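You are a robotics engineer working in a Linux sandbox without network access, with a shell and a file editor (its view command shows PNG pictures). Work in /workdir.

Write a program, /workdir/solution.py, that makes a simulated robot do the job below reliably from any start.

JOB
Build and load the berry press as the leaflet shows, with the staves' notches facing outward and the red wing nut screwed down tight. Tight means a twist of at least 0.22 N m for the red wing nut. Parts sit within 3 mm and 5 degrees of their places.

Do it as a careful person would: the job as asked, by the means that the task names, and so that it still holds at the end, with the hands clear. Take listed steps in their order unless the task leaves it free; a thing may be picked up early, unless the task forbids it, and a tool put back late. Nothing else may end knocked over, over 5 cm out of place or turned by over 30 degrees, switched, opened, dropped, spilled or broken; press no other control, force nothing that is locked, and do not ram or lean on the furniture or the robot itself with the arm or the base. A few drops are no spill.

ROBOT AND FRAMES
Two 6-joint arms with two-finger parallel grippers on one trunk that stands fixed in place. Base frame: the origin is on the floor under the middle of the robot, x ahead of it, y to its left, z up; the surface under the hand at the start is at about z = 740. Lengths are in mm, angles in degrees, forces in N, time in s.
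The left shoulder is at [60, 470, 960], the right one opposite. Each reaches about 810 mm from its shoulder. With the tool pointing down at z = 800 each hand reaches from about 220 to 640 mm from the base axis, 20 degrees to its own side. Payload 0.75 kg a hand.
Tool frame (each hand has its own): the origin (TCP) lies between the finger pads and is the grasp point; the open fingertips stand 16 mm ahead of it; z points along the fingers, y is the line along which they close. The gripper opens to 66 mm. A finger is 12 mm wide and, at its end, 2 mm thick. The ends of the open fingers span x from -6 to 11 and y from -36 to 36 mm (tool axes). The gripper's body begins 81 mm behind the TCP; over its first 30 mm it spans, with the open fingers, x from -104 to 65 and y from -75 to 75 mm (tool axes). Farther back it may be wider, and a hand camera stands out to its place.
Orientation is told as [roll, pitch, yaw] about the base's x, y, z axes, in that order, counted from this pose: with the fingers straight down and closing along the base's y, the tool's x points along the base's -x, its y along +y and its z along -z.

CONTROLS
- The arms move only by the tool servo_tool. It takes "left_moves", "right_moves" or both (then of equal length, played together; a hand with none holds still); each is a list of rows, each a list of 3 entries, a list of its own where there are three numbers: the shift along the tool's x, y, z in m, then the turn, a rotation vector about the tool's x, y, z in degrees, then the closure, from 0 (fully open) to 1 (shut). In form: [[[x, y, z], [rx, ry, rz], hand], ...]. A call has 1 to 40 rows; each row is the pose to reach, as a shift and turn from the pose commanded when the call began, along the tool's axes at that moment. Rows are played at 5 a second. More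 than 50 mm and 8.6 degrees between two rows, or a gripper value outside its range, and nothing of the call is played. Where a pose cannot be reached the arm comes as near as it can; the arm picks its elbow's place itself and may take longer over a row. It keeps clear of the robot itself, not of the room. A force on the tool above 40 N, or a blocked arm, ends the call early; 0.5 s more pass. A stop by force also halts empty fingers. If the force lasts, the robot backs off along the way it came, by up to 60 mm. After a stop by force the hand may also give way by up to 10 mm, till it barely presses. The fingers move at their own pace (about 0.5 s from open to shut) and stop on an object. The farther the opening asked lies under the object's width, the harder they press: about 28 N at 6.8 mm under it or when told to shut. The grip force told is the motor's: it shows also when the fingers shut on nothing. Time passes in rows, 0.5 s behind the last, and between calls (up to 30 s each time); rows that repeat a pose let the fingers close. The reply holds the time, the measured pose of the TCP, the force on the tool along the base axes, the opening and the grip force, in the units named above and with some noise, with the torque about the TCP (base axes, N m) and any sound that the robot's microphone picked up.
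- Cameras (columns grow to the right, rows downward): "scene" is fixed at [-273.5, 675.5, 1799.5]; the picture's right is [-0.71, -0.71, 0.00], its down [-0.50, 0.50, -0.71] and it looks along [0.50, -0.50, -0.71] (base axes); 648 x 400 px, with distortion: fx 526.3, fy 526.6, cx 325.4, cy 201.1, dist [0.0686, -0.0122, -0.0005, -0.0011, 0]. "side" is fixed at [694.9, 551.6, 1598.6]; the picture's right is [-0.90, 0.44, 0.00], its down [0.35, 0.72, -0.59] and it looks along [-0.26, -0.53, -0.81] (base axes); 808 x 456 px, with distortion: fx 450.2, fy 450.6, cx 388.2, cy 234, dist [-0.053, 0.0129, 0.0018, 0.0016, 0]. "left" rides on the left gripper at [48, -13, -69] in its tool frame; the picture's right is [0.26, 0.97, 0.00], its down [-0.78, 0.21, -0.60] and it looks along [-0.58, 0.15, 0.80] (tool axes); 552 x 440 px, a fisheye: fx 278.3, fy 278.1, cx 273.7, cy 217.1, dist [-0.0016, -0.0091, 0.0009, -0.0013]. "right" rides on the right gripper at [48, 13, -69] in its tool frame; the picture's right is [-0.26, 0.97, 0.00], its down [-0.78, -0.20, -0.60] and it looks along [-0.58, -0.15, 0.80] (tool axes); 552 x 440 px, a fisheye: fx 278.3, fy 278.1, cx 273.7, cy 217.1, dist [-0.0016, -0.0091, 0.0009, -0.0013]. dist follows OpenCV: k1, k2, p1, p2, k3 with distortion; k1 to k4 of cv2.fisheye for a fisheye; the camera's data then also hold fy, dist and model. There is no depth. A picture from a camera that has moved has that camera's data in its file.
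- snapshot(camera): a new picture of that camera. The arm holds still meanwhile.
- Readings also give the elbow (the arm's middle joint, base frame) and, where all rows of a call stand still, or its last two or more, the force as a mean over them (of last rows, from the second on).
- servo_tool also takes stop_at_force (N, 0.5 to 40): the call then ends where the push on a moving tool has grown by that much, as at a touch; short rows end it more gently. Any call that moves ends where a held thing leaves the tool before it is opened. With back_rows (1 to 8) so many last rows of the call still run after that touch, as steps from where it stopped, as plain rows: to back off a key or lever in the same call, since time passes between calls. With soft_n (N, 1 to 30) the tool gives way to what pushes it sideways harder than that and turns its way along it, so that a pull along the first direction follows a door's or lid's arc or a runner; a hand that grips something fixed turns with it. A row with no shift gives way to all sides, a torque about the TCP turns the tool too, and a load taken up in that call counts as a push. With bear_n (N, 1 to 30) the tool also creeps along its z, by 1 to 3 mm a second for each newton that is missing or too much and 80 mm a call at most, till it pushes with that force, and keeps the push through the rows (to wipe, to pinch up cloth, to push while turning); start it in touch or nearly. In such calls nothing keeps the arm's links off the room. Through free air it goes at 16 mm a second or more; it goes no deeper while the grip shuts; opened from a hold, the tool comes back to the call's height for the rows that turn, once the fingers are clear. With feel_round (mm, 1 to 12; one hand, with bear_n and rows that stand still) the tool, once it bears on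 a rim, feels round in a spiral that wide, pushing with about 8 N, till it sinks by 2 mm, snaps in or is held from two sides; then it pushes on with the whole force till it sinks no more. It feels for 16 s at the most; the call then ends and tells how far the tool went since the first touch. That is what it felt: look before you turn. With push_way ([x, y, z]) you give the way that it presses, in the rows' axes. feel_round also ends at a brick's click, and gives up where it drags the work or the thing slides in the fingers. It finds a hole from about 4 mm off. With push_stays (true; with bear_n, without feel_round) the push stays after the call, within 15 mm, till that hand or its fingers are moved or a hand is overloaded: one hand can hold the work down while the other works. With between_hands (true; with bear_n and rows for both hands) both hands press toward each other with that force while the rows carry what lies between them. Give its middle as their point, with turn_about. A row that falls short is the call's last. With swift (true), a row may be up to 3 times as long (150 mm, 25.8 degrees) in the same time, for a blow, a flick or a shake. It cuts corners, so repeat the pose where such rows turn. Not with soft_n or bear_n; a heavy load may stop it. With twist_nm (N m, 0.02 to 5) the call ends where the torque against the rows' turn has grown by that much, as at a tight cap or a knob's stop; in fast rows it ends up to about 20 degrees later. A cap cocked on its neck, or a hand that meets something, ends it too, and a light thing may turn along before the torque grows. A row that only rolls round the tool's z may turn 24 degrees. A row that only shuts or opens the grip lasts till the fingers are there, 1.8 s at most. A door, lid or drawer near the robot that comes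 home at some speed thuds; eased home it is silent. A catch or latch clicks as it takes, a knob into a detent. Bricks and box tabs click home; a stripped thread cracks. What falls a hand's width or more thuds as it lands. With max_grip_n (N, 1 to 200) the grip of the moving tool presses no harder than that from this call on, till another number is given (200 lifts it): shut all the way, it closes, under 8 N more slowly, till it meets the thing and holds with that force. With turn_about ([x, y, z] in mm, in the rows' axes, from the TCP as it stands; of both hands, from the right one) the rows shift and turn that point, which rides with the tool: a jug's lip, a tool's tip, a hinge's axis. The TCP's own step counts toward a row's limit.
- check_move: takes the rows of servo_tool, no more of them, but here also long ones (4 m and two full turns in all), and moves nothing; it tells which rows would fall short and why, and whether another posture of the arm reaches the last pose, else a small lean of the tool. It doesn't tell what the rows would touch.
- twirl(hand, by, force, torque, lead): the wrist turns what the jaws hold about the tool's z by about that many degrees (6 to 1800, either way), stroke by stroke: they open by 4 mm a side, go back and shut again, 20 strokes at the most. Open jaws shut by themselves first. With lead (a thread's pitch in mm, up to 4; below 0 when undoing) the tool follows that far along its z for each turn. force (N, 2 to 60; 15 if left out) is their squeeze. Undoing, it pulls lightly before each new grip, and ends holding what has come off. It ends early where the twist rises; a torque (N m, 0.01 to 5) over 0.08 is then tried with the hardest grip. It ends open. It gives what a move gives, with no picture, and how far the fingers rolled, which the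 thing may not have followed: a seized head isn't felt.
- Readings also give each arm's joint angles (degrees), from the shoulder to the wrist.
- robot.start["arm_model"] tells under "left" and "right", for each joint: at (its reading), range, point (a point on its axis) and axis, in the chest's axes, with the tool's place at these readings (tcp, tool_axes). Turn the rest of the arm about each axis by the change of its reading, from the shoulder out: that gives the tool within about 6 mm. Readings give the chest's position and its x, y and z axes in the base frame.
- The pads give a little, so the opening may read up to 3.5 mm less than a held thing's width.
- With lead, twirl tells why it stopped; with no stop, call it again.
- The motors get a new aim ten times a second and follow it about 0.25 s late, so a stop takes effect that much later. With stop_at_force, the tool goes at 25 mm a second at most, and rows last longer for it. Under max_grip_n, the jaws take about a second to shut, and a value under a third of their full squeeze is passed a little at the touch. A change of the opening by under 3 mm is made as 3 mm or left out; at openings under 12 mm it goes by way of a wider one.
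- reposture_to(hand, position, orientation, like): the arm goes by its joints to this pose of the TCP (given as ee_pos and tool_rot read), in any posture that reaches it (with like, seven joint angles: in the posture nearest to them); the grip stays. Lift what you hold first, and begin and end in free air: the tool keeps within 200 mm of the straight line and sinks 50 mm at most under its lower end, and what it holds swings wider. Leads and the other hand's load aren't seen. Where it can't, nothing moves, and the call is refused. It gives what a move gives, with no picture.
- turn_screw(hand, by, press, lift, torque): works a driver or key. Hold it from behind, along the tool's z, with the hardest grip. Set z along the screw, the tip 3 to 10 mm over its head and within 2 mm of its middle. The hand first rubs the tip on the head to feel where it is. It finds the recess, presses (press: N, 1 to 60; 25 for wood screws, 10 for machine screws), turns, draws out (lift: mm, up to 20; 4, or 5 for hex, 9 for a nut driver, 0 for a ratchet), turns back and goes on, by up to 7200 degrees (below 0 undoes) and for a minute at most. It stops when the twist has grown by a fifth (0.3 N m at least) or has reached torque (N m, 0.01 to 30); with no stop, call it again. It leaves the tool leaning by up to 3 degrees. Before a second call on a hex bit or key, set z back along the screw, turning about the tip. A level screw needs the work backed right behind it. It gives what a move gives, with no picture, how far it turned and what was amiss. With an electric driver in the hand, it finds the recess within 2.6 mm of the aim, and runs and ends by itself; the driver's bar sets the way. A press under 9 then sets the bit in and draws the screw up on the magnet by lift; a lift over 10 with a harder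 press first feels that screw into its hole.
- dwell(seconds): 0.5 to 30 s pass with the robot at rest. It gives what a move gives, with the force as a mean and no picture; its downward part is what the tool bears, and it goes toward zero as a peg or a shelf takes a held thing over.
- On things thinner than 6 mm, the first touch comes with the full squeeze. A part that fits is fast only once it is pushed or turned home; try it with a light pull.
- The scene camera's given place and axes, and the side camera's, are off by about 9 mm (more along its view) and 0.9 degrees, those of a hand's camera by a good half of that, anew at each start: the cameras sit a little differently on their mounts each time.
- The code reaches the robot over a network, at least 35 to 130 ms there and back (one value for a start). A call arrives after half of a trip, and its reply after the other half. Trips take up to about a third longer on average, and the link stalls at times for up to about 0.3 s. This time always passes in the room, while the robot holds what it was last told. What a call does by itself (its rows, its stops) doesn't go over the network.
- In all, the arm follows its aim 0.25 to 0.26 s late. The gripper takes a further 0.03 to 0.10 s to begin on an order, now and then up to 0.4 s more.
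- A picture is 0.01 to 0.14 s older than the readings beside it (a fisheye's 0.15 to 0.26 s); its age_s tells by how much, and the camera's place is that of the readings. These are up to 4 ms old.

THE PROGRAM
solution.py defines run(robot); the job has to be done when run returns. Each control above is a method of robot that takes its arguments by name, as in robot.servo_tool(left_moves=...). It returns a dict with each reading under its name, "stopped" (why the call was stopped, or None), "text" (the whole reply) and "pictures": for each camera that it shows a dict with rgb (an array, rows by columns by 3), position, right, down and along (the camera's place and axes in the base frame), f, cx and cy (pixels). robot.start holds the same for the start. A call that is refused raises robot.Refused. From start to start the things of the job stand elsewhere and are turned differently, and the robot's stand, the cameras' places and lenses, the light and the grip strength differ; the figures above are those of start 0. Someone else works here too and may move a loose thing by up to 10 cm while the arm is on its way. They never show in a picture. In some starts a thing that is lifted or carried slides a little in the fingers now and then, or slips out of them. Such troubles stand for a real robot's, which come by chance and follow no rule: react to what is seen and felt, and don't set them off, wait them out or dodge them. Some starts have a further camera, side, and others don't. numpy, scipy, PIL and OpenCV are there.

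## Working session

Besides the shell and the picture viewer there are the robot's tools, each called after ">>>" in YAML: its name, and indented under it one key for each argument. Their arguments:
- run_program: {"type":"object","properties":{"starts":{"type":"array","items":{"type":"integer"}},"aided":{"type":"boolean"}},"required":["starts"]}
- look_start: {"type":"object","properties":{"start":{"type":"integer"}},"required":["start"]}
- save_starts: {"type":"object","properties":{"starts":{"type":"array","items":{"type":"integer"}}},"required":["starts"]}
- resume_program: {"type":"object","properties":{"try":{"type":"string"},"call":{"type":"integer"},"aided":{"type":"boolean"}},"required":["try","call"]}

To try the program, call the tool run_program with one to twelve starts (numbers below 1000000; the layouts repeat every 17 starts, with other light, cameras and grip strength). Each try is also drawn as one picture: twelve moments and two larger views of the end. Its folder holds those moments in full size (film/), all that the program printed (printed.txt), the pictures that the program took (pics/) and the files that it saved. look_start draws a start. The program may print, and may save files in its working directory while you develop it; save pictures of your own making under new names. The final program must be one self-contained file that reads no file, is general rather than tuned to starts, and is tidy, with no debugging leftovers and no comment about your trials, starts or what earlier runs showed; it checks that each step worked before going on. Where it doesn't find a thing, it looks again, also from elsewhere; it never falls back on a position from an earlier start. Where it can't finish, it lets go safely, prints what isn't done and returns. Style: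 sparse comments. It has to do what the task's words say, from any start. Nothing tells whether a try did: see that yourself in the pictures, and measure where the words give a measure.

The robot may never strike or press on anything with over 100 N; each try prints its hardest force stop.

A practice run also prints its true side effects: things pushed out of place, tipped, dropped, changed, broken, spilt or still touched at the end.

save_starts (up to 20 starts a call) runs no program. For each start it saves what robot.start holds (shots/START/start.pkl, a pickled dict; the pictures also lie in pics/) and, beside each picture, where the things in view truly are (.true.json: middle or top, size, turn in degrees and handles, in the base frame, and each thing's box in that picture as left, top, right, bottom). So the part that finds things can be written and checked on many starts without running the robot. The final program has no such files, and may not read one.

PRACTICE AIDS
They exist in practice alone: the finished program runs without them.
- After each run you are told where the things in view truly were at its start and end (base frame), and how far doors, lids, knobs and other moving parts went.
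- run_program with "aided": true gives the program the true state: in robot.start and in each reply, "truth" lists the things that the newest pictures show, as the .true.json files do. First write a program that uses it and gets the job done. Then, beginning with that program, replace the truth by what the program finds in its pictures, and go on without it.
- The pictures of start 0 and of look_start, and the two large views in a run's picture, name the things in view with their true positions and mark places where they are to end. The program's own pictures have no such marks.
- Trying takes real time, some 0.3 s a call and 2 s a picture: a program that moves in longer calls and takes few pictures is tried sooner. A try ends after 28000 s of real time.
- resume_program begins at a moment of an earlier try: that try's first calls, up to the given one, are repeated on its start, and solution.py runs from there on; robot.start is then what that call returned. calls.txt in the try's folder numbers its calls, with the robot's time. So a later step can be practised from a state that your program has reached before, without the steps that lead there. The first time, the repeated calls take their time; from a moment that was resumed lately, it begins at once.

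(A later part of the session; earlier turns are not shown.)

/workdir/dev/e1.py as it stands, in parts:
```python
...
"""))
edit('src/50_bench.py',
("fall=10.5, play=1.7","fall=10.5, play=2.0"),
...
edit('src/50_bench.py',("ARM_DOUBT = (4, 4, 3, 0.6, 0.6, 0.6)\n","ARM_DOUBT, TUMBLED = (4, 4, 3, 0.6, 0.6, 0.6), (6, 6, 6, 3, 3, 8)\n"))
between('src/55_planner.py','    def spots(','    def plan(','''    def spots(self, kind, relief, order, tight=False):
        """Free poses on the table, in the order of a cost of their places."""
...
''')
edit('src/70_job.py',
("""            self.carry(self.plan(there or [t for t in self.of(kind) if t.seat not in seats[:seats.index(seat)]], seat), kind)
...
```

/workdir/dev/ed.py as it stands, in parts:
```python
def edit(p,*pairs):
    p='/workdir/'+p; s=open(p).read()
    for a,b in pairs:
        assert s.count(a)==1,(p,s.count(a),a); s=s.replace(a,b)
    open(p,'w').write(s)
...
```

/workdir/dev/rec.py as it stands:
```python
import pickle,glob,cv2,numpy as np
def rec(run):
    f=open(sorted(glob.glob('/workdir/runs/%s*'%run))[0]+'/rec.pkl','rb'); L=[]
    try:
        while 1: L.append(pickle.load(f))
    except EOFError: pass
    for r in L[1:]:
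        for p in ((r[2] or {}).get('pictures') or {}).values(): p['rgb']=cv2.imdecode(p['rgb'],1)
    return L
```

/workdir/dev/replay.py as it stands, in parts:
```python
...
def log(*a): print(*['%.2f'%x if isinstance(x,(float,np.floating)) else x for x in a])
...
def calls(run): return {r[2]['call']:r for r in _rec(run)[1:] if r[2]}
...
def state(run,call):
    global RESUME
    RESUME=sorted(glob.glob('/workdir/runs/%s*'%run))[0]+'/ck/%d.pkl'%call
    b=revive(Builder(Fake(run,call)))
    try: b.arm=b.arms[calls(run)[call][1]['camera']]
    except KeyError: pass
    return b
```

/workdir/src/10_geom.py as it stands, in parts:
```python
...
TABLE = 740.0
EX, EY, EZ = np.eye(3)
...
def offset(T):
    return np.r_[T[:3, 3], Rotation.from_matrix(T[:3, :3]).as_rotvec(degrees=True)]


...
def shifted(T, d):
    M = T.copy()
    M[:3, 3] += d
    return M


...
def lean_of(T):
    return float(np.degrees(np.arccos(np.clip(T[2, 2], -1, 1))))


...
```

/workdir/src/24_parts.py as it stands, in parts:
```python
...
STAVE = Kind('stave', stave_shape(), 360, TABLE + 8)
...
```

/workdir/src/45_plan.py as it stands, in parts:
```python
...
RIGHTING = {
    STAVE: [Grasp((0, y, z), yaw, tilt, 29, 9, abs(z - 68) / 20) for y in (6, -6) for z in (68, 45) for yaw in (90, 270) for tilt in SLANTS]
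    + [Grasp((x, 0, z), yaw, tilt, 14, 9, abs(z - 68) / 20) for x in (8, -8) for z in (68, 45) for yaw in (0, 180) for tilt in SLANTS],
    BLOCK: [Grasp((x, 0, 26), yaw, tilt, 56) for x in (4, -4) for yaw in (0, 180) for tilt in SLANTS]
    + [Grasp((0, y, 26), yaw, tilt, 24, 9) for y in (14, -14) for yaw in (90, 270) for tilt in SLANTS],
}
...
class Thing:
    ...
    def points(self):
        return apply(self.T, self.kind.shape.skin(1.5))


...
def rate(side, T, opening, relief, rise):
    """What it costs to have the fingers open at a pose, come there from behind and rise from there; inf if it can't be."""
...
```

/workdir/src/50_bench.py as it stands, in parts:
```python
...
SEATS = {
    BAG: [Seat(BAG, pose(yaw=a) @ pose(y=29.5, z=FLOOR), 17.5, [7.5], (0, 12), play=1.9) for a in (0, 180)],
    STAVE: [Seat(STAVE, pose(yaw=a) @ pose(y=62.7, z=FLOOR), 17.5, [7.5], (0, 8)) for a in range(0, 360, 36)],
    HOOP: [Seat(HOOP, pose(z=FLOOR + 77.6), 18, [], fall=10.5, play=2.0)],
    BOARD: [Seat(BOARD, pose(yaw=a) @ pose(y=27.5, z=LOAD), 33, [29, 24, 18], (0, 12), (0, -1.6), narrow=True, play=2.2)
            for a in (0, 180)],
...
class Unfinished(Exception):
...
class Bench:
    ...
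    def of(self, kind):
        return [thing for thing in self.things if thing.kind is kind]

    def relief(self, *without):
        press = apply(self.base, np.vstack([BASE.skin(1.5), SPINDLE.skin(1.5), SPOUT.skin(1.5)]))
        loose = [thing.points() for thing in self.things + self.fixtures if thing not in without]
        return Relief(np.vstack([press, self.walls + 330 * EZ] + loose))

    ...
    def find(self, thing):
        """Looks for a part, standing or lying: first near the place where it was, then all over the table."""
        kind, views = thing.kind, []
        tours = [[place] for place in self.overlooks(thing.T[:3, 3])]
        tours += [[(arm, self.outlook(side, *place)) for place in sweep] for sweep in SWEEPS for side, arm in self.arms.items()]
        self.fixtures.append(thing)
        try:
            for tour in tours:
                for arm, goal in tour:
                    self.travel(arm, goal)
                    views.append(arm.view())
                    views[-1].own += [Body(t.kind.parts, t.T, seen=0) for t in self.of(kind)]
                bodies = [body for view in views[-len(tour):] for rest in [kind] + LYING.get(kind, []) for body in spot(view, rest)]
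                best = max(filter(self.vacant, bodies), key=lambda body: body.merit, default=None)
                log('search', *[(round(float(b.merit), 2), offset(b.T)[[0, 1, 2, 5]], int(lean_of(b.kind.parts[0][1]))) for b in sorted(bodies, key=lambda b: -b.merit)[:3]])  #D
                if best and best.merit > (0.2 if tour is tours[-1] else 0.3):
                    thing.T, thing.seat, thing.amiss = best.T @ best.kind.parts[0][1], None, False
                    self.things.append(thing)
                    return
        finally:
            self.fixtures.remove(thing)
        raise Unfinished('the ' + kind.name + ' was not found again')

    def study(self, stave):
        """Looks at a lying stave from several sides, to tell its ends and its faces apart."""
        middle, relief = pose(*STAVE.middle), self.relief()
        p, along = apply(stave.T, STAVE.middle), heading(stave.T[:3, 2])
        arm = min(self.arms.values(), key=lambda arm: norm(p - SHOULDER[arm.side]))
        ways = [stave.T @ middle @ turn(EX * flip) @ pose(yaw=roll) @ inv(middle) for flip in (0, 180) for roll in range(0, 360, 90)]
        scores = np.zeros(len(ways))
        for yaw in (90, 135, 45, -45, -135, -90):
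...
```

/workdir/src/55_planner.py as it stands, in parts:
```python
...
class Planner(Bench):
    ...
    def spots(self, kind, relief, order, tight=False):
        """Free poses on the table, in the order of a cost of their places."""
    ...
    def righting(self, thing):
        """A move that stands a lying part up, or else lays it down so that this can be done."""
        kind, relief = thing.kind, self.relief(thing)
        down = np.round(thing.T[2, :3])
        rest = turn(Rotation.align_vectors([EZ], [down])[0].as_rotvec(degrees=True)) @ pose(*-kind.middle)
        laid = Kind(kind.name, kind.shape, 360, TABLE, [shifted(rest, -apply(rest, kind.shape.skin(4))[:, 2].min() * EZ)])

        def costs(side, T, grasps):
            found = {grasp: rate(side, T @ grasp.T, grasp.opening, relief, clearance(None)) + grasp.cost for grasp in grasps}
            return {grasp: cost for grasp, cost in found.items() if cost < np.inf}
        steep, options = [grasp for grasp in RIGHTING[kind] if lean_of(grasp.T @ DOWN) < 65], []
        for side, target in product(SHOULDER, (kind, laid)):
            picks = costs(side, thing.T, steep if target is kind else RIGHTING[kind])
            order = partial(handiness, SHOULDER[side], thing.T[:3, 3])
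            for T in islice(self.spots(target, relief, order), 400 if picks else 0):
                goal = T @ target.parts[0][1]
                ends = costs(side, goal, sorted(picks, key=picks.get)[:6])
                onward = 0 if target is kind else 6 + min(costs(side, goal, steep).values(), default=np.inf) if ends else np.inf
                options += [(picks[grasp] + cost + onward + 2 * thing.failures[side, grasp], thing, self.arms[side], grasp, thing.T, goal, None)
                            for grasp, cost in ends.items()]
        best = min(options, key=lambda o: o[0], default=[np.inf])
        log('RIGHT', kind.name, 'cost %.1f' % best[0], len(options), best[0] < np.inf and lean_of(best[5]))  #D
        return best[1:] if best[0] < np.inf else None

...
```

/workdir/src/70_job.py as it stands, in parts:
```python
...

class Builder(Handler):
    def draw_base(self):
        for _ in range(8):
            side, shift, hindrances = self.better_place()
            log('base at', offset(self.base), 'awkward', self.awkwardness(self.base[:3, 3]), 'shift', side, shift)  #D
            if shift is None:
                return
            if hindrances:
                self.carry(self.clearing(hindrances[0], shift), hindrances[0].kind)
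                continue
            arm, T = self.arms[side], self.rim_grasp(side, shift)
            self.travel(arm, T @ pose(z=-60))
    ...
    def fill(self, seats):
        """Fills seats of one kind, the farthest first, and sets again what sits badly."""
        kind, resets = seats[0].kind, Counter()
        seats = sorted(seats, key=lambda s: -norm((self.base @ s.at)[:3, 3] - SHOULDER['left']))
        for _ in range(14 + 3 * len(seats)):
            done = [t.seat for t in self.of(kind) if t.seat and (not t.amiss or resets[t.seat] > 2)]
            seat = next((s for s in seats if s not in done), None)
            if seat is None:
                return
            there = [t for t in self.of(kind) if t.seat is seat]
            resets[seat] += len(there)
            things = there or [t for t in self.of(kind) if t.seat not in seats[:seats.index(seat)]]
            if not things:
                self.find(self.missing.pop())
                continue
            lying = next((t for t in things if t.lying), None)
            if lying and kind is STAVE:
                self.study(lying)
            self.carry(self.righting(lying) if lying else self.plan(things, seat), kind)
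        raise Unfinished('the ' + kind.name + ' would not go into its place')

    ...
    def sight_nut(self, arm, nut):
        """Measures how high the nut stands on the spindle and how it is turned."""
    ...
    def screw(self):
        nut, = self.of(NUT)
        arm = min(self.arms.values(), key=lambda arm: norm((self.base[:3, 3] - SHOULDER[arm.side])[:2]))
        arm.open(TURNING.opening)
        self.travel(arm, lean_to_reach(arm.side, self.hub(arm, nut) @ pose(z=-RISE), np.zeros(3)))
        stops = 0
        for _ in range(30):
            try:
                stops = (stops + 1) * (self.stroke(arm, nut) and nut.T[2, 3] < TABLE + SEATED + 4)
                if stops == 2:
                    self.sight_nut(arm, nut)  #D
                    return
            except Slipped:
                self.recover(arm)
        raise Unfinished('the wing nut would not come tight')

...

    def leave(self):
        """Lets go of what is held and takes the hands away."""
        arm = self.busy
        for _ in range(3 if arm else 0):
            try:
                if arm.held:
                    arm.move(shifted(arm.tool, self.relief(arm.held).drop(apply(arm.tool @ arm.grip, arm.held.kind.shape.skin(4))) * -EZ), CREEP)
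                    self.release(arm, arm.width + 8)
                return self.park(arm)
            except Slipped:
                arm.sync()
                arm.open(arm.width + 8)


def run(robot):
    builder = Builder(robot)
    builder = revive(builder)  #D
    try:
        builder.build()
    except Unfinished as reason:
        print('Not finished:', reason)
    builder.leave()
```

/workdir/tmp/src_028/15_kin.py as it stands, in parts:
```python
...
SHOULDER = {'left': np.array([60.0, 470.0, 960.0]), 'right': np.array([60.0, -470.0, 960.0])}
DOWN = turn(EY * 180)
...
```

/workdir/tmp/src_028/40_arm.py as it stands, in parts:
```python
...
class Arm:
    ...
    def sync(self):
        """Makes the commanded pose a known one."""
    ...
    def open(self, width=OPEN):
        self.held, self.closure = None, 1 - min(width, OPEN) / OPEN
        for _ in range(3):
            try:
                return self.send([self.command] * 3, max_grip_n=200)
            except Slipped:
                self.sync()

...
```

```bash
cd /workdir/dev && cat > rt.py <<'EOF'
from replay import *
import sys
b=state(sys.argv[1],int(sys.argv[2]))
thing=[t for t in b.of(STAVE) if t.lying][0]
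print(offset(thing.T), thing.T[:3,:3].round(2), 'base',offset(b.base))
kind=STAVE; relief=b.relief(thing)
steep=[g for g in RIGHTING[kind] if lean_of(g.T@DOWN)<65]
for side in SHOULDER:
    P={g:rate(side,thing.T@g.T,g.opening,relief,20)+g.cost for g in RIGHTING[kind]}
    P={g:c for g,c in P.items() if c<np.inf}
    print(side,[(RIGHTING[kind].index(g),g in steep,round(c,1),int(lean_of(thing.T@g.T@DOWN))) for g,c in sorted(P.items(),key=lambda x:x[1])][:30])
    st=[g for g in P if g in steep]
    best=[]
    for T in islice(b.spots(kind,relief,partial(handiness,SHOULDER[side],thing.T[:3,3])),400 if st else 0):
        for g in st:
            c=rate(side,T@g.T,g.opening,relief,20)
            if c<np.inf: best.append((round(c+P[g],1),round(c,1),RIGHTING[kind].index(g),offset(T).round()))
    print(sorted(best,key=lambda x:x[0])[:4])
EOF
python3 rt.py 030_start70 313; python3 rt.py 030_start68 104
```

```text
[313.1 324.3 760.5  62.2  77.4 -80.1] [[-0.2  1.  -0. ]
 [-0.  -0.  -1. ]
 [-1.  -0.2  0. ]] base [458.9 177.9 740.    0.   -0.  -82.3]
left [(180, False, np.float64(1.0), 13), (181, False, np.float64(1.2), 20), (125, False, np.float64(1.2), 20), (132, False, np.float64(1.2), 20), (188, False, np.float64(1.2), 20), (131, False, np.float64(1.3), 13), (187, False, np.float64(1.3), 13), (124, False, np.float64(1.5), 13), (179, False, np.float64(1.7), 18), (208, False, np.float64(2.0), 13), (152, False, np.float64(2.0), 13), (186, False, np.float64(2.0), 18), (159, False, np.float64(2.2), 13), (215, False, np.float64(2.2), 13), (160, False, np.float64(2.3), 20), (216, False, np.float64(2.3), 20), (209, False, np.float64(2.3), 20), (207, False, np.float64(2.4), 18), (214, False, np.float64(2.7), 18), (130, False, np.float64(2.8), 18), (158, False, np.float64(3.2), 18),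 (123, False, np.float64(3.4), 18), (213, True, np.float64(3.9), 31), (206, True, np.float64(4.3), 31), (151, False, np.float64(4.6), 18), (185, True, np.float64(7.6), 31), (212, True, np.float64(9.1), 35)]
[(np.float64(9.3), np.float64(5.0), 206, array([458., 320., 740.,  -0.,  -0., -90.])), (np.float64(9.3), np.float64(5.0), 206, array([458., 340., 740.,  -0.,  -0., -90.])), (np.float64(9.3), np.float64(5.1), 206, array([438., 320., 740.,  -0.,  -0., -90.])), (np.float64(9.3), np.float64(5.0), 206, array([458., 360., 740.,  -0.,  -0., -90.]))]
right []
[]
[347.5 174.8 727.1 -59.5  82.8 -87.7] [[-0.4  0.   0.9]
 [-0.9 -0.1 -0.4]
 [ 0.1 -1.   0. ]] base [333.7  66.6 740.   -0.    0.  -83.5]
left []
[]
right []
[]
```

```bash
cd /workdir/dev && python3 rt.py 030_start70 315 | sed 's/np.float64//g'; python3 rt.py 030_start71 387 2>&1| tail -1; ls ../runs/030_start68/ck | sort -n | tail -3;  python3 - <<'EOF'
from replay import *
for r in ('030_start68','030_start70'):
    c=calls(r); k=max(i for i in c if 'truth' in c[i][2] and c[i][2]['truth'] and i<(105 if '68' in r else 316))
    tr=c[k][2]['truth']; tr=tr.get('things',tr) if isinstance(tr,dict) else tr
    print(r,k,[(t['name'],np.round(t['centre']).tolist(),t['yaw'],t['tilt']) for t in tr if 'stave' in t['name'] and t['centre'][2]<775])
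EOF
```

```text
[317.5 233.3 745.1 -90.2  -1.4  -1.3] [[ 1.  0. -0.]
 [ 0. -0.  1.]
 [ 0. -1. -0.]] base [458.9 177.9 740.    0.   -0.  -82.3]
left [(75, False, (0.8), 1), (68, False, (1.2), 1), (103, False, (1.8), 1), (96, False, (2.2), 1)]
[]
right []
[]
FileNotFoundError: [Errno 2] No such file or directory: '/workdir/runs/030_start71/ck/387.pkl'
100.pkl
102.pkl
104.pkl
030_start68 104 [('oak stave', [392.0, 156.0, 754.0], -73.0, 90)]
030_start70 315 [('oak stave', [524.0, 597.0, 757.0], 144.0, 110), ('oak stave', [307.0, 281.0, 747.0], 179.0, 90), ('oak stave', [586.0, 363.0, 761.0], -92.0, 107)]
```

```bash
cd /workdir && cat src/40_arm.py; cat dev/ed.py; cat build.py
```

```text
# ---------------------------------------------------------------- arms

OPEN = 66.0
SAG = np.array([0, 1.05, 0.55, 0, 0, 0])
FRICTION = np.array([0.12, 0.75, 0.4, 0.15, 0.15, 0.15])
MOUNTS = {'left': motion(np.array([47.7, -12.55, -69.1, -31.169, -23.951, 72.437])),
          'right': motion(np.array([47.4, 12.55, -69.85, -25.687, -33.353, 100.797]))}
FAST, CARRY, SLOW, CREEP = (46, 8.2), (28, 7), (12, 4), (4, 2)


class Slipped(Exception):
    """A move was cut short, or a part left the fingers."""


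class Arm:
    """One arm. Poses are true ones: the joints' offsets, sag and friction are allowed for here."""

    def __init__(self, robot, side):
        self.robot, self.side = robot, side
        self.mount, self.white = MOUNTS[side], np.zeros(3)
        self.offset = self.bias = self.way = np.zeros(6)
        self.sag, self.closure, self.command, self.synced = SAG, 0.0, None, False
        self.held = self.grasp = self.grip = self.girth = None
        self.note(robot.start)
        self.command = self.q

    def note(self, reply):
        T = np.eye(4)
        T[:3, :3] = Rotation.from_euler('xyz', reply[self.side + '_tool_rot'], degrees=True).as_matrix()
        T[:3, 3] = reply[self.side + '_ee_pos']
        self.reply, self.q = reply, joints(self.side, T @ DOWN)
        self.width, self.squeeze = reply[self.side + '_gripper_width'], reply[self.side + '_grasp_force']
        self.force = np.array(reply[self.side + '_force'])

    @property
    def tool(self):
        return forward(self.side, self.q + self.offset)

    @property
    def askew(self):
        return gap(inv(self.grasp.T), self.grip)[1] > 12

    def sync(self):
        """Makes the commanded pose a known one."""
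        T = forward(self.side, self.q - SAG) @ DOWN
        try:
            self.note(self.robot.reposture_to(hand=self.side, position=T[:3, 3].tolist(),
                                              orientation=Rotation.from_matrix(T[:3, :3]).as_euler('xyz', degrees=True).tolist()))
        except self.robot.Refused:
            return
        self.command, self.synced = joints(self.side, T @ DOWN), True

    def play(self, rows, command, **options):
        self.note(self.robot.servo_tool(**{self.side + '_moves': rows}, **options))
        self.command = command
        if self.reply['stopped']:
            log('STOPPED', self.reply['stopped'])  #D
            why, self.command, self.synced = self.reply['stopped'], self.q - SAG / 2, False
            self.sag, self.way = SAG, np.zeros(6)
            raise Slipped(why)
        if 'out of reach' in self.reply['text']:
            log('SHORT', [l[:170] for l in self.reply['text'].split('\n') if 'out of reach' in l])  #D
            short = gap(forward(self.side, command + SAG), forward(self.side, self.q))[0]
            self.command, self.sag, self.way = self.q - SAG / 2, SAG, np.zeros(6)
            self.sync()
            if short > 14:
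                raise Slipped('out of reach')

    def send(self, commands, **options):
        """Plays joint commands as rows, in as few calls as may be."""
        while commands:
            poses = [forward(self.side, q) for q in [self.command] + commands[:40]]
            n = (np.cumsum([gap(a, b)[1] for a, b in zip(poses, poses[1:])]) < 176).sum()
            steps = [offset(inv(poses[0]) @ T) for T in poses[1:n + 1]]
            self.play([[(d[:3] / 1000).tolist(), d[3:].tolist(), self.closure] for d in steps], commands[n - 1], **options)
            commands = commands[n:]

    def roll(self, angle, pace, **options):
        calls = int(abs(angle) / min(39 * pace, 190)) + 1
        rows = [[[0, 0, 0], [0, 0, float(a)], self.closure] for a in np.linspace(0, angle / calls, int(abs(angle) / calls / pace) + 2)[1:]]
        for _ in range(calls):
            self.play(rows, self.command + [0, 0, 0, 0, 0, angle / calls], **options)

    def rows(self, path, pace):
        """Commands, a row apart, along a path of true joint angles; friction is led by its width."""
        q, line = self.q, [self.command]
        for goal in np.asarray(path) - self.offset:
            self.way = np.where(np.abs(goal - q) > 0.04, np.sign(goal - q), self.way)
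            q = np.where(np.abs(goal - q) > 0.04, goal, q)
            end = q - self.sag + FRICTION * self.way
            line.extend(np.linspace(line[-1], end, int(np.abs(end - line[-1]).max() / 3) + 2)[1:])
        poses = [forward(self.side, q) for q in line]
        length = np.cumsum([0] + [max(np.divide(gap(a, b), pace)) + 1e-6 for a, b in zip(poses, poses[1:])])
        marks = np.linspace(0, length[-1], int(length[-1]) + 2)[1:]
        return list(np.transpose([np.interp(marks, length, column) for column in np.transpose(line)]))

    def follow(self, path, pace=SLOW, rest=2, **options):
        rows = self.rows(path, pace)
        self.send(rows + rows[-1:] * rest, **options)
        sag = np.clip(self.q - self.command + FRICTION * self.way, SAG - 0.6, SAG + 0.6)
        self.sag = self.sag + (sag - self.sag) * [0.5, 1, 1, 0.3, 0.3, 0.3]

    def line(self, goal, start=None):
        """Joint angles along a straight move of the tool."""
        start = self.tool if start is None else start
        d = change(start, goal)
        steps = np.linspace(0, 1, int(norm(d[:3]) / 12) + 2)[1:]
        return [joints(self.side, shifted(pose(*start[:3, 3]) @ turn(d[3:] * s) @ pose(*-start[:3, 3]) @ start, d[:3] * s))
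                for s in steps]

    def move(self, goal, pace=SLOW, **options):
        self.follow(self.line(goal), pace, **options)

    def miss(self, goal, point):
        return np.r_[apply(goal, point) - apply(self.tool, point), change(self.tool, goal)[3:]]

    def settle(self, goal, point=np.zeros(3), within=0.5):
        """Brings a point that rides with the tool to its place."""
        for _ in range(3):
            d = self.miss(goal, point)
            if norm(d[:2]) < 3.5 and abs(d[2]) < 2 and norm(d[3:5]) < 1.2:
                break
            self.move(goal)
        self.steer(goal, point, within)

    def steer(self, goal, point, within):
        """Takes out what the point is off sideways, by the wrist, which has the least friction."""
        for _ in range(4):
            d = self.miss(goal, point)
            if norm(d[:2]) < within and abs(d[5]) < 0.8:
                break
            J = jacobian(self.side, self.q + self.offset)
            J[:3] += np.cross(np.radians(J[3:].T), self.tool[:3, :3] @ point).T
            weight = np.array([3, 3, 0.2, 0.3, 0.3, 1])
            dq = np.linalg.lstsq(J[:, 3:] * weight[:, None], d * weight, rcond=None)[0]
            self.way = self.way * [0, 0, 0, 1, 1, 1]
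            self.follow([self.q + self.offset + np.r_[0, 0, 0, np.clip(dq, -2, 2)]], rest=1)
        log('settled', self.miss(goal, point))  #D

    def ease(self):
        """Takes the strain off the joints, where the hand is."""
        self.sag, self.way = SAG, np.zeros(6)
        self.send(self.rows([self.q + self.offset], SLOW))

    def open(self, width=OPEN):
        self.held, self.closure = None, 1 - min(width, OPEN) / OPEN
        for _ in range(3):
            try:
                return self.send([self.command] * 3, max_grip_n=200)
            except Slipped:
                self.sync()

    def close(self, force):
        self.closure = 1.0
        self.send([self.command] * 3, max_grip_n=force)

    def picture(self):
        return self.robot.snapshot(camera=self.side)['pictures'][self.side]

    def view(self, pic=None, q=None, width=None):
        q = self.q if q is None else q
        view = View(pic or self.picture(), forward(self.side, q + self.offset), self.mount, self.white,
                    fingers(width or self.width, held=True, seen=0))
        view.side, view.q = self.side, q
        return view

    def adopt(self, view):
        """Takes the tool pose that a fit has found."""
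        self.offset = joints(self.side, view.tool) - view.q

    def tune_camera(self, shots):
        """The table's colour, and the camera's place as the open fingers show it."""
        grid = np.mgrid[60:500:6, 20:200:6].reshape(2, -1).T
        samples = []
        for pic, q in shots:
            view = self.view(pic, q)
            P = view.on_level(grid, TABLE)
            u, v = grid[view.lens.inside(grid) & (P[:, 0] > 300) & (P[:, 0] < 620) & (np.abs(P[:, 1]) < 560)].T
            samples.append(np.log(pic['rgb'][v, u] + 10.0))
        self.white = np.median(np.vstack(samples), 0)
        mean = dict(shots[0][0], rgb=np.mean([pic['rgb'] for pic, _ in shots], 0))
        fits = []
        for depth in (0, -6, 6):
            view, pair = View(mean, np.eye(4), MOUNTS[self.side] @ pose(z=depth), self.white), fingers(self.width)
            fit(view, pair, (4, 4, 4, 0.35, 0.35, 0.35), reach=36)
            fits.append((min(finger.score for finger in pair), view.camera))
        self.mount = max(fits, key=lambda f: f[0])[1]
        log(self.side, 'mount', change(MOUNTS[self.side], self.mount), [round(f[0], 2) for f in fits])  #D
def edit(p,*pairs):
    p='/workdir/'+p; s=open(p).read()
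    for a,b in pairs:
        assert s.count(a)==1,(p,s.count(a),a); s=s.replace(a,b)
    open(p,'w').write(s)
def between(p,a,b,new):
    p='/workdir/'+p; s=open(p).read(); i=s.index(a); j=s.index(b,i+1) if b else len(s); open(p,'w').write(s[:i]+new+s[j:])
"""build.py [final | RUN CALL] [extra.py]"""
import sys,glob,re
src=''.join(open(f).read() for f in sorted(glob.glob('/workdir/src/*.py'))); a=sys.argv[1:]
if a[:1]==['final']:
    src=''.join(l for l in src.splitlines(True) if not l.rstrip().endswith('#D'))
else:
    if a and a[-1].endswith('.py'): src+='\n'+open(a.pop()).read()
    h=open('/workdir/dev/harness.py').read()
    if a: h=h.replace('RESUME = None','RESUME = %r'%('%s/ck/%s.pkl'%(glob.glob('/workdir/runs/%s*'%a[0])[0],a[1])))
    src+=h
compile(src,'solution.py','exec'); open('/workdir/solution.py','w').write(src); print(src.count('\n'),'lines')
```

```bash
cd /workdir/dev && python3 - <<'EOF'
from ed import *
edit('src/50_bench.py',
("""                    self.things.append(thing)
                    return
        finally:
            self.fixtures.remove(thing)
        raise Unfinished('the ' + kind.name + ' was not found again')
""","""                    break
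            else:
                raise Unfinished('the ' + kind.name + ' was not found again')
        finally:
            self.fixtures.remove(thing)
        self.things.append(thing)
        if thing.lying and kind is STAVE:
            self.study(thing)
"""))
edit('src/70_job.py',
("""            if lying and kind is STAVE:
                self.study(lying)
""",""),
("""class Builder(Handler):
""","""class Builder(Handler):
    tight = False

"""),
("""                    self.sight_nut(arm, nut)  #D
                    return
""","""                    self.sight_nut(arm, nut)  #D
                    self.tight = True
                    return
"""),
("""    def leave(self):""","""    def undone(self):
        good = [t.seat for t in self.things if not t.amiss]
        steps = ['seating the ' + kind.name for kind, seats in SEATS.items() if any(seat not in good for seat in seats)]
        return steps + ['tightening the wing nut'] * (not self.tight)

    def leave(self):"""),
("""            except Slipped:
                arm.sync()
                arm.open(arm.width + 8)
""","""            except (Slipped, arm.robot.Refused):
                arm.sync()
                arm.open(arm.width + 8)
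"""),
("""    except Unfinished as reason:
        print('Not finished:', reason)
    builder.leave()
""","""    except Exception as reason:
        log(_tb.format_exc())  #D
        print('Stopped:', reason)
    builder.leave()
    print('Not done: ' + ', '.join(builder.undone()) if builder.undone() else 'The press is built and screwed down.')
"""))
edit('src/55_planner.py',
("""        kind, relief = thing.kind, self.relief(thing)
        down = np.round""","""        kind, relief = thing.kind, self.relief(thing)
        thing.T = shifted(thing.T, max(0, TABLE - thing.points()[:, 2].min()) * EZ)
        down = np.round"""),
("0 if target is kind else 6 + min(","0 if target is kind else 10 + min("))
EOF
cd .. && python3 build.py && python3 dev/names.py; cd dev; python3 - <<'EOF'
from replay import *
b=state('030_start70',315)
t=[t for t in b.of(STAVE) if t.lying][0]
m=b.righting(t); print(m and offset(m[4]))
EOF
```

```text
2218 lines
undefined ['.__dict__', '.passed']
unused ['persistent_id', 'persistent_load', 'reducer_override']
RIGHT stave cost 6.5 1833 0.00
[497.8 320.  740.    0.    0.  180. ]
```

>>> run_program:
  starts: [72,73,74,75,76,77,78,79]

```text
start 72: the program ran to its end; ended at 822 s after 514 calls; force stops 0; side effects: none; picture: runs/031_start72/film.png
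truly, at the start (base frame, mm): press base middle [475.0, 123.0, 848.0], turned -82.0 degrees; oak stave middle [488.0, 487.0, 795.0], turned -75.0 degrees; oak stave middle [499.0, 445.0, 795.0], turned -75.0 degrees; oak stave middle [511.0, 402.0, 795.0], turned -75.0 degrees; oak stave middle [522.0, 360.0, 795.0], turned -75.0 degrees; oak stave middle [533.0, 317.0, 795.0], turned -75.0 degrees; oak stave middle [546.0, 503.0, 795.0], turned -75.0 degrees; oak stave middle [557.0, 460.0, 795.0], turned -75.0 degrees; oak stave middle [568.0, 418.0, 795.0], turned -75.0 degrees; oak stave middle [580.0, 375.0, 795.0], turned -75.0 degrees; oak stave middle [591.0, 333.0, 795.0], turned -75.0 degrees; green hoop middle [347.0, 362.0, 748.0], turned -93.0 degrees; pulp bag middle [401.0, -84.0, 775.0], turned -80.0 degrees; half board middle [383.0, -263.0, 760.0], turned 153.0 degrees; press block middle [551.0, -87.0, 758.0], turned 150.0 degrees; pulp bag middle [332.0, -97.0, 775.0], turned 100.0 degrees
truly, at the end (base frame, mm): press base middle [431.0, 155.0, 848.0], turned -83.0 degrees; oak stave middle [485.0, 200.0, 838.0], turned 133.0 degrees; oak stave middle [451.0, 218.0, 838.0], turned 169.0 degrees; oak stave middle [377.0, 148.0, 838.0], turned -83.0 degrees; oak stave middle [428.0, 94.0, 838.0], turned -11.0 degrees; oak stave middle [495.0, 126.0, 838.0], turned 61.0 degrees; oak stave middle [501.0, 164.0, 838.0], turned 97.0 degrees; oak stave middle [543.0, 497.0, 762.0], turned 41.0 degrees; oak stave middle [412.0, 213.0, 838.0], turned -154.0 degrees; oak stave middle [394.0, 113.0, 838.0], turned -47.0 degrees; oak stave middle [466.0, 99.0, 838.0], turned 26.0 degrees; green hoop middle [347.0, 362.0, 748.0], turned -93.0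 degrees; pulp bag middle [467.0, 161.0, 821.0], turned -83.0 degrees; half board middle [383.0, -263.0, 760.0], turned 153.0 degrees; press block middle [551.0, -87.0, 758.0], turned 150.0 degrees; pulp bag middle [409.0, 152.0, 821.0], turned 98.0 degrees
Stopped: no way was found to move the stave
Not done: seating the stave, seating the hoop, seating the half board, seating the block, seating the plate, seating the wing nut, tightening the wing nut

start 73: the program ran to its end; ended at 1477 s after 944 calls; force stops 0; side effects: none; picture: runs/031_start73/film.png
truly, at the start (base frame, mm): press base middle [369.0, 162.0, 848.0], turned -94.0 degrees; oak stave middle [454.0, 512.0, 795.0], turned -86.0 degrees; oak stave middle [457.0, 468.0, 795.0], turned -86.0 degrees; oak stave middle [460.0, 424.0, 795.0], turned -86.0 degrees; oak stave middle [463.0, 380.0, 795.0], turned -86.0 degrees; oak stave middle [467.0, 336.0, 795.0], turned -86.0 degrees; oak stave middle [514.0, 516.0, 795.0], turned -86.0 degrees; oak stave middle [517.0, 472.0, 795.0], turned -86.0 degrees; oak stave middle [520.0, 429.0, 795.0], turned -86.0 degrees; oak stave middle [523.0, 385.0, 795.0], turned -86.0 degrees; oak stave middle [527.0, 341.0, 795.0], turned -86.0 degrees; green hoop middle [336.0, 388.0, 748.0], turned 88.0 degrees; pulp bag middle [349.0, -34.0, 775.0], turned -85.0 degrees; half board middle [244.0, -195.0, 760.0], turned -78.0 degrees; press block middle [508.0, -83.0, 758.0], turned 112.0 degrees; pulp bag middle [279.0, -39.0, 775.0], turned 95.0 degrees
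truly, at the end (base frame, mm): press base middle [369.0, 162.0, 848.0], turned -94.0 degrees; oak stave middle [440.0, 156.0, 837.0], turned 85.0 degrees; oak stave middle [401.0, 219.0, 837.0], turned 158.0 degrees; oak stave middle [362.0, 222.0, 837.0], turned -167.0 degrees; oak stave middle [353.0, 103.0, 837.0], turned -20.0 degrees; oak stave middle [425.0, 121.0, 837.0], turned 49.0 degrees; oak stave middle [431.0, 194.0, 837.0], turned 122.0 degrees; oak stave middle [324.0, 128.0, 837.0], turned -58.0 degrees; oak stave middle [314.0, 165.0, 837.0], turned -94.0 degrees; oak stave middle [329.0, 201.0, 837.0], turned -130.0 degrees; oak stave middle [392.0, 100.0, 837.0], turned 14.0 degrees; green hoop middle [377.0, 161.0, 875.0], turned 85.0 degrees; pulp bag middle [408.0, 159.0, 821.0], turned -91.0 degrees; half board middle [351.0, 164.0, 872.0], turned 86.0 degrees; press block middle [379.0, 185.0, 884.0], turned 86.0 degrees; pulp bag middle [348.0, 165.0, 821.0], turned 86.0 degrees
Not done: seating the stave

start 74: the program ran to its end; ended at 870 s after 550 calls; force stops 0; side effects: none; picture: runs/031_start74/film.png
truly, at the start (base frame, mm): press base middle [411.0, 52.0, 848.0], turned -108.0 degrees; oak stave middle [501.0, 445.0, 795.0], turned -94.0 degrees; oak stave middle [498.0, 401.0, 795.0], turned -94.0 degrees; oak stave middle [496.0, 358.0, 795.0], turned -94.0 degrees; oak stave middle [493.0, 314.0, 795.0], turned -94.0 degrees; oak stave middle [490.0, 270.0, 795.0], turned -94.0 degrees; oak stave middle [561.0, 442.0, 795.0], turned -94.0 degrees; oak stave middle [558.0, 398.0, 795.0], turned -94.0 degrees; oak stave middle [555.0, 354.0, 795.0], turned -94.0 degrees; oak stave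 middle [553.0, 310.0, 795.0], turned -94.0 degrees; oak stave middle [550.0, 266.0, 795.0], turned -94.0 degrees; green hoop middle [351.0, 320.0, 748.0], turned -107.0 degrees; pulp bag middle [337.0, -167.0, 775.0], turned -87.0 degrees; half board middle [494.0, -262.0, 760.0], turned -176.0 degrees; press block middle [496.0, -126.0, 758.0], turned -130.0 degrees; pulp bag middle [267.0, -171.0, 775.0], turned 93.0 degrees
truly, at the end (base frame, mm): press base middle [361.0, 99.0, 848.0], turned -107.0 degrees; oak stave middle [429.0, 79.0, 838.0], turned 74.0 degrees; oak stave middle [367.0, 158.0, 838.0], turned -179.0 degrees; oak stave middle [309.0, 114.0, 837.0], turned -107.0 degrees; oak stave middle [333.0, 45.0, 837.0], turned -35.0 degrees; oak stave middle [407.0, 47.0, 838.0], turned 37.0 degrees; oak stave middle [428.0, 118.0, 837.0], turned 110.0 degrees; oak stave middle [404.0, 148.0, 838.0], turned 146.0 degrees; oak stave middle [331.0, 147.0, 837.0], turned -142.0 degrees; oak stave middle [310.0, 76.0, 837.0], turned -71.0 degrees; oak stave middle [370.0, 34.0, 837.0], turned 1.0 degrees; green hoop middle [369.0, 98.0, 875.0], turned -106.0 degrees; pulp bag middle [340.0, 104.0, 821.0], turned 73.0 degrees; half board middle [525.0, 194.0, 758.0], turned -131.0 degrees; press block middle [496.0, -126.0, 758.0], turned -130.0 degrees; pulp bag middle [396.0, 88.0, 821.0], turned -107.0 degrees
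Stopped: the half board was not found again
Not done: seating the half board, seating the block, seating the plate, seating the wing nut, tightening the wing nut

start 75: the program ran to its end; ended at 1403 s after 853 calls; force stops 0; side effects: none; picture: runs/031_start75/film.png
truly, at the start (base frame, mm): press base middle [329.0, -51.0, 848.0], turned -78.0 degrees; oak stave middle [448.0, 342.0, 795.0], turned -92.0 degrees; oak stave middle [446.0, 298.0, 795.0], turned -92.0 degrees; oak stave middle [445.0, 254.0, 795.0], turned -92.0 degrees; oak stave middle [443.0, 210.0, 795.0], turned -92.0 degrees; oak stave middle [441.0, 166.0, 795.0], turned -92.0 degrees; oak stave middle [508.0, 339.0, 795.0], turned -92.0 degrees; oak stave middle [506.0, 295.0, 795.0], turned -92.0 degrees; oak stave middle [505.0, 251.0, 795.0], turned -92.0 degrees; oak stave middle [503.0, 207.0, 795.0], turned -92.0 degrees; oak stave middle [501.0, 163.0, 795.0], turned -92.0 degrees; green hoop middle [252.0, 192.0, 748.0], turned -77.0 degrees; pulp bag middle [294.0, -299.0, 775.0], turned -107.0 degrees; half board middle [421.0, -509.0, 760.0], turned -7.0 degrees; press block middle [531.0, -9.0, 758.0], turned 172.0 degrees; pulp bag middle [227.0, -279.0, 775.0], turned 73.0 degrees
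truly, at the end (base frame, mm): press base middle [292.0, 37.0, 848.0], turned -80.0 degrees; oak stave middle [344.0, 85.0, 837.0], turned 136.0 degrees; oak stave middle [270.0, 94.0, 837.0], turned -152.0 degrees; oak stave middle [239.0, 27.0, 837.0], turned -78.0 degrees; oak stave middle [292.0, -23.0, 837.0], turned -7.0 degrees; oak stave middle [331.0, -16.0, 837.0], turned 28.0 degrees; oak stave middle [363.0, 50.0, 837.0], turned 100.0 degrees; oak stave middle [308.0, 101.0, 837.0], turned 173.0 degrees; oak stave middle [244.0, 66.0, 837.0], turned -115.0 degrees; oak stave middle [257.0, -7.0, 837.0], turned -43.0 degrees; oak stave middle [357.0, 12.0, 837.0], turned 64.0 degrees; green hoop middle [300.0, 39.0, 875.0], turned -80.0 degrees; pulp bag middle [272.0, 32.0, 821.0], turned 101.0 degrees; half board middle [274.0, 35.0, 872.0], turned 101.0 degrees; press block middle [296.0, 63.0, 884.0], turned 101.0 degrees; pulp bag middle [329.0, 46.0, 821.0], turned -79.0 degrees
The press is built and screwed down.

start 76: the program ran to its end; ended at 1414 s after 851 calls; force stops 0; side effects: none; picture: runs/031_start76/film.png
truly, at the start (base frame, mm): press base middle [456.0, 134.0, 848.0], turned -88.0 degrees; oak stave middle [557.0, 459.0, 795.0], turned -95.0 degrees; oak stave middle [554.0, 415.0, 795.0], turned -95.0 degrees; oak stave middle [550.0, 371.0, 795.0], turned -95.0 degrees; oak stave middle [547.0, 327.0, 795.0], turned -95.0 degrees; oak stave middle [543.0, 284.0, 795.0], turned -95.0 degrees; oak stave middle [617.0, 454.0, 795.0], turned -95.0 degrees; oak stave middle [614.0, 410.0, 795.0], turned -95.0 degrees; oak stave middle [610.0, 366.0, 795.0], turned -95.0 degrees; oak stave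 middle [607.0, 323.0, 795.0], turned -95.0 degrees; oak stave middle [603.0, 279.0, 795.0], turned -95.0 degrees; green hoop middle [415.0, 388.0, 748.0], turned -87.0 degrees; pulp bag middle [421.0, -117.0, 775.0], turned -87.0 degrees; half board middle [359.0, -314.0, 760.0], turned -92.0 degrees; press block middle [594.0, -76.0, 758.0], turned 89.0 degrees; pulp bag middle [351.0, -121.0, 775.0], turned 93.0 degrees
truly, at the end (base frame, mm): press base middle [432.0, 153.0, 848.0], turned -87.0 degrees; oak stave middle [503.0, 156.0, 837.0], turned 93.0 degrees; oak stave middle [489.0, 193.0, 837.0], turned 129.0 degrees; oak stave middle [424.0, 93.0, 837.0], turned -15.0 degrees; oak stave middle [463.0, 95.0, 837.0], turned 20.0 degrees; oak stave middle [493.0, 119.0, 837.0], turned 56.0 degrees; oak stave middle [457.0, 213.0, 838.0], turned 165.0 degrees; oak stave middle [392.0, 114.0, 837.0], turned -51.0 degrees; oak stave middle [378.0, 150.0, 837.0], turned -87.0 degrees; oak stave middle [418.0, 213.0, 838.0], turned -160.0 degrees; oak stave middle [388.0, 187.0, 837.0], turned -123.0 degrees; green hoop middle [441.0, 155.0, 875.0], turned -88.0 degrees; pulp bag middle [471.0, 156.0, 821.0], turned -88.0 degrees; half board middle [469.0, 155.0, 872.0], turned -88.0 degrees; press block middle [442.0, 128.0, 884.0], turned -88.0 degrees; pulp bag middle [412.0, 153.0, 821.0], turned 92.0 degrees
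The press is built and screwed down.

start 77: the program ran to its end; ended at 1403 s after 831 calls; force stops 0; side effects: none; picture: runs/031_start77/film.png
truly, at the start (base frame, mm): press base middle [463.0, 122.0, 848.0], turned 97.0 degrees; oak stave middle [568.0, 492.0, 795.0], turned -116.0 degrees; oak stave middle [549.0, 453.0, 795.0], turned -116.0 degrees; oak stave middle [529.0, 413.0, 795.0], turned -116.0 degrees; oak stave middle [510.0, 374.0, 795.0], turned -116.0 degrees; oak stave middle [490.0, 334.0, 795.0], turned -116.0 degrees; oak stave middle [622.0, 466.0, 795.0], turned -116.0 degrees; oak stave middle [603.0, 426.0, 795.0], turned -116.0 degrees; oak stave middle [583.0, 387.0, 795.0], turned -116.0 degrees; oak stave middle [564.0, 347.0, 795.0], turned -116.0 degrees; oak stave middle [544.0, 308.0, 795.0], turned -116.0 degrees; green hoop middle [353.0, 364.0, 748.0], turned -83.0 degrees; pulp bag middle [374.0, -89.0, 775.0], turned -86.0 degrees; half board middle [286.0, -304.0, 760.0], turned -91.0 degrees; press block middle [461.0, -55.0, 758.0], turned -143.0 degrees; pulp bag middle [304.0, -94.0, 775.0], turned 94.0 degrees
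truly, at the end (base frame, mm): press base middle [432.0, 148.0, 848.0], turned 96.0 degrees; oak stave middle [450.0, 90.0, 837.0], turned 24.0 degrees; oak stave middle [487.0, 153.0, 837.0], turned 96.0 degrees; oak stave middle [471.0, 189.0, 837.0], turned 132.0 degrees; oak stave middle [438.0, 208.0, 837.0], turned 168.0 degrees; oak stave middle [478.0, 116.0, 837.0], turned 60.0 degrees; oak stave middle [369.0, 178.0, 837.0], turned -120.0 degrees; oak stave middle [399.0, 204.0, 838.0], turned -157.0 degrees; oak stave middle [361.0, 140.0, 837.0], turned -84.0 degrees; oak stave middle [377.0, 105.0, 837.0], turned -49.0 degrees; oak stave middle [411.0, 86.0, 837.0], turned -12.0 degrees; green hoop middle [423.0, 148.0, 875.0], turned -83.0 degrees; pulp bag middle [453.0, 150.0, 821.0], turned -84.0 degrees; half board middle [397.0, 142.0, 872.0], turned 97.0 degrees; press block middle [427.0, 122.0, 884.0], turned -84.0 degrees; pulp bag middle [394.0, 143.0, 821.0], turned 97.0 degrees
The press is built and screwed down.

start 78: the program ran to its end; ended at 1706 s after 1040 calls; force stops 1, the hardest at 40 N; side effects: none; picture: runs/031_start78/film.png
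truly, at the start (base frame, mm): press base middle [415.0, -19.0, 848.0], turned -96.0 degrees; oak stave middle [541.0, 371.0, 795.0], turned -110.0 degrees; oak stave middle [526.0, 329.0, 795.0], turned -110.0 degrees; oak stave middle [511.0, 288.0, 795.0], turned -110.0 degrees; oak stave middle [497.0, 247.0, 795.0], turned -110.0 degrees; oak stave middle [482.0, 205.0, 795.0], turned -110.0 degrees; oak stave middle [598.0, 351.0, 795.0], turned -110.0 degrees; oak stave middle [583.0, 309.0, 795.0], turned -110.0 degrees; oak stave middle [568.0, 268.0, 795.0], turned -110.0 degrees; oak stave middle [553.0, 226.0, 795.0], turned -110.0 degrees; oak stave middle [538.0, 185.0, 795.0], turned -110.0 degrees; green hoop middle [361.0, 201.0, 748.0], turned -89.0 degrees; pulp bag middle [404.0, -219.0, 775.0], turned -92.0 degrees; half board middle [505.0, -501.0, 760.0], turned 159.0 degrees; press block middle [628.0, -226.0, 758.0], turned -2.0 degrees; pulp bag middle [334.0, -216.0, 775.0], turned 88.0 degrees
truly, at the end (base frame, mm): press base middle [350.0, 88.0, 848.0], turned -96.0 degrees; oak stave middle [421.0, 80.0, 837.0], turned 84.0 degrees; oak stave middle [413.0, 118.0, 837.0], turned 120.0 degrees; oak stave middle [332.0, 30.0, 837.0], turned -23.0 degrees; oak stave middle [371.0, 26.0, 837.0], turned 12.0 degrees; oak stave middle [404.0, 45.0, 837.0], turned 47.0 degrees; oak stave middle [384.0, 144.0, 837.0], turned 156.0 degrees; oak stave middle [345.0, 148.0, 838.0], turned -170.0 degrees; oak stave middle [296.0, 93.0, 837.0], turned -96.0 degrees; oak stave middle [304.0, 56.0, 837.0], turned -60.0 degrees; oak stave middle [312.0, 129.0, 837.0], turned -132.0 degrees; green hoop middle [358.0, 89.0, 875.0], turned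 -94.0 degrees; pulp bag middle [330.0, 90.0, 821.0], turned 83.0 degrees; half board middle [332.0, 91.0, 872.0], turned 84.0 degrees; press block middle [356.0, 63.0, 884.0], turned 85.0 degrees; pulp bag middle [387.0, 83.0, 821.0], turned -96.0 degrees
The press is built and screwed down.

start 79: the program ran to its end; ended at 1308 s after 786 calls; force stops 0; side effects: none; picture: runs/031_start79/film.png
truly, at the start (base frame, mm): press base middle [439.0, 118.0, 848.0], turned 96.0 degrees; oak stave middle [506.0, 475.0, 795.0], turned -77.0 degrees; oak stave middle [515.0, 432.0, 795.0], turned -77.0 degrees; oak stave middle [525.0, 389.0, 795.0], turned -77.0 degrees; oak stave middle [535.0, 346.0, 795.0], turned -77.0 degrees; oak stave middle [544.0, 303.0, 795.0], turned -77.0 degrees; oak stave middle [564.0, 488.0, 795.0], turned -77.0 degrees; oak stave middle [574.0, 445.0, 795.0], turned -77.0 degrees; oak stave middle [584.0, 402.0, 795.0], turned -77.0 degrees; oak stave middle [593.0, 359.0, 795.0], turned -77.0 degrees; oak stave middle [603.0, 316.0, 795.0], turned -77.0 degrees; green hoop middle [341.0, 383.0, 748.0], turned -88.0 degrees; pulp bag middle [430.0, -109.0, 775.0], turned -102.0 degrees; half board middle [320.0, -258.0, 760.0], turned -70.0 degrees; press block middle [649.0, 214.0, 758.0], turned -171.0 degrees; pulp bag middle [362.0, -95.0, 775.0], turned 78.0 degrees
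truly, at the end (base frame, mm): press base middle [425.0, 130.0, 848.0], turned 94.0 degrees; oak stave middle [479.0, 133.0, 837.0], turned 94.0 degrees; oak stave middle [432.0, 190.0, 837.0], turned 166.0 degrees; oak stave middle [368.0, 88.0, 837.0], turned -50.0 degrees; oak stave middle [402.0, 68.0, 837.0], turned -14.0 degrees; oak stave middle [469.0, 96.0, 837.0], turned 58.0 degrees; oak stave middle [440.0, 71.0, 837.0], turned 23.0 degrees; oak stave middle [464.0, 169.0, 837.0], turned 130.0 degrees; oak stave middle [393.0, 187.0, 837.0], turned -158.0 degrees; oak stave middle [353.0, 125.0, 837.0], turned -86.0 degrees; oak stave middle [363.0, 163.0, 837.0], turned -122.0 degrees; green hoop middle [415.0, 130.0, 875.0], turned -85.0 degrees; pulp bag middle [387.0, 127.0, 821.0], turned 95.0 degrees; half board middle [389.0, 128.0, 872.0], turned 94.0 degrees; press block middle [418.0, 104.0, 884.0], turned 94.0 degrees; pulp bag middle [446.0, 131.0, 821.0], turned -86.0 degrees
The press is built and screwed down.
```

```bash
cd /workdir && rm -rf tmp/src_031 && cp -r src tmp/src_031 && python3 dev/dg.py 031 2>&1 | cut -c1-170 | head -120
```

```text
start72 strokes 0 bag:amiss@80 bag:amiss@132 stave:STOP(left)@289 stave:DROP@289 stave:LOST-stave@293 stave:LOST-stave@376 stave:LOST-stave@398 stave:LOST-stave@420 stave
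start73 strokes 14 bag:amiss@83 stave:amiss@166 stave:snag@179 stave:snag@189 stave:amiss@244 stave:amiss@264 stave:amiss@282 stave:amiss@302 stave:amiss@339 stave:amiss@
start74 strokes 0 board:snag@403 board:snag@410 board:snag@438 board:snag@461 board:STOP(left)@478 board:DROP@478 board:LOST-board@482 :real1195@550 
start75 strokes 13 bag:amiss@120 board:snag@408 board:snag@431 board:snag@467 board:snag@481 :real1966@853 
start76 strokes 14 board:snag@395 board:snag@401 :real1862@851 
start77 strokes 14 bag:amiss@109 :real1747@831 
start78 strokes 14 :STOP(force)@78 board:snag@476 board:snag@501 board:snag@537 board:snag@540 board:snag@576 block:amiss@687 plate:snag@727 plate:snag@730 nut:snag@786 n
start79 strokes 13 hoop:amiss@376 :real1754@786 
```

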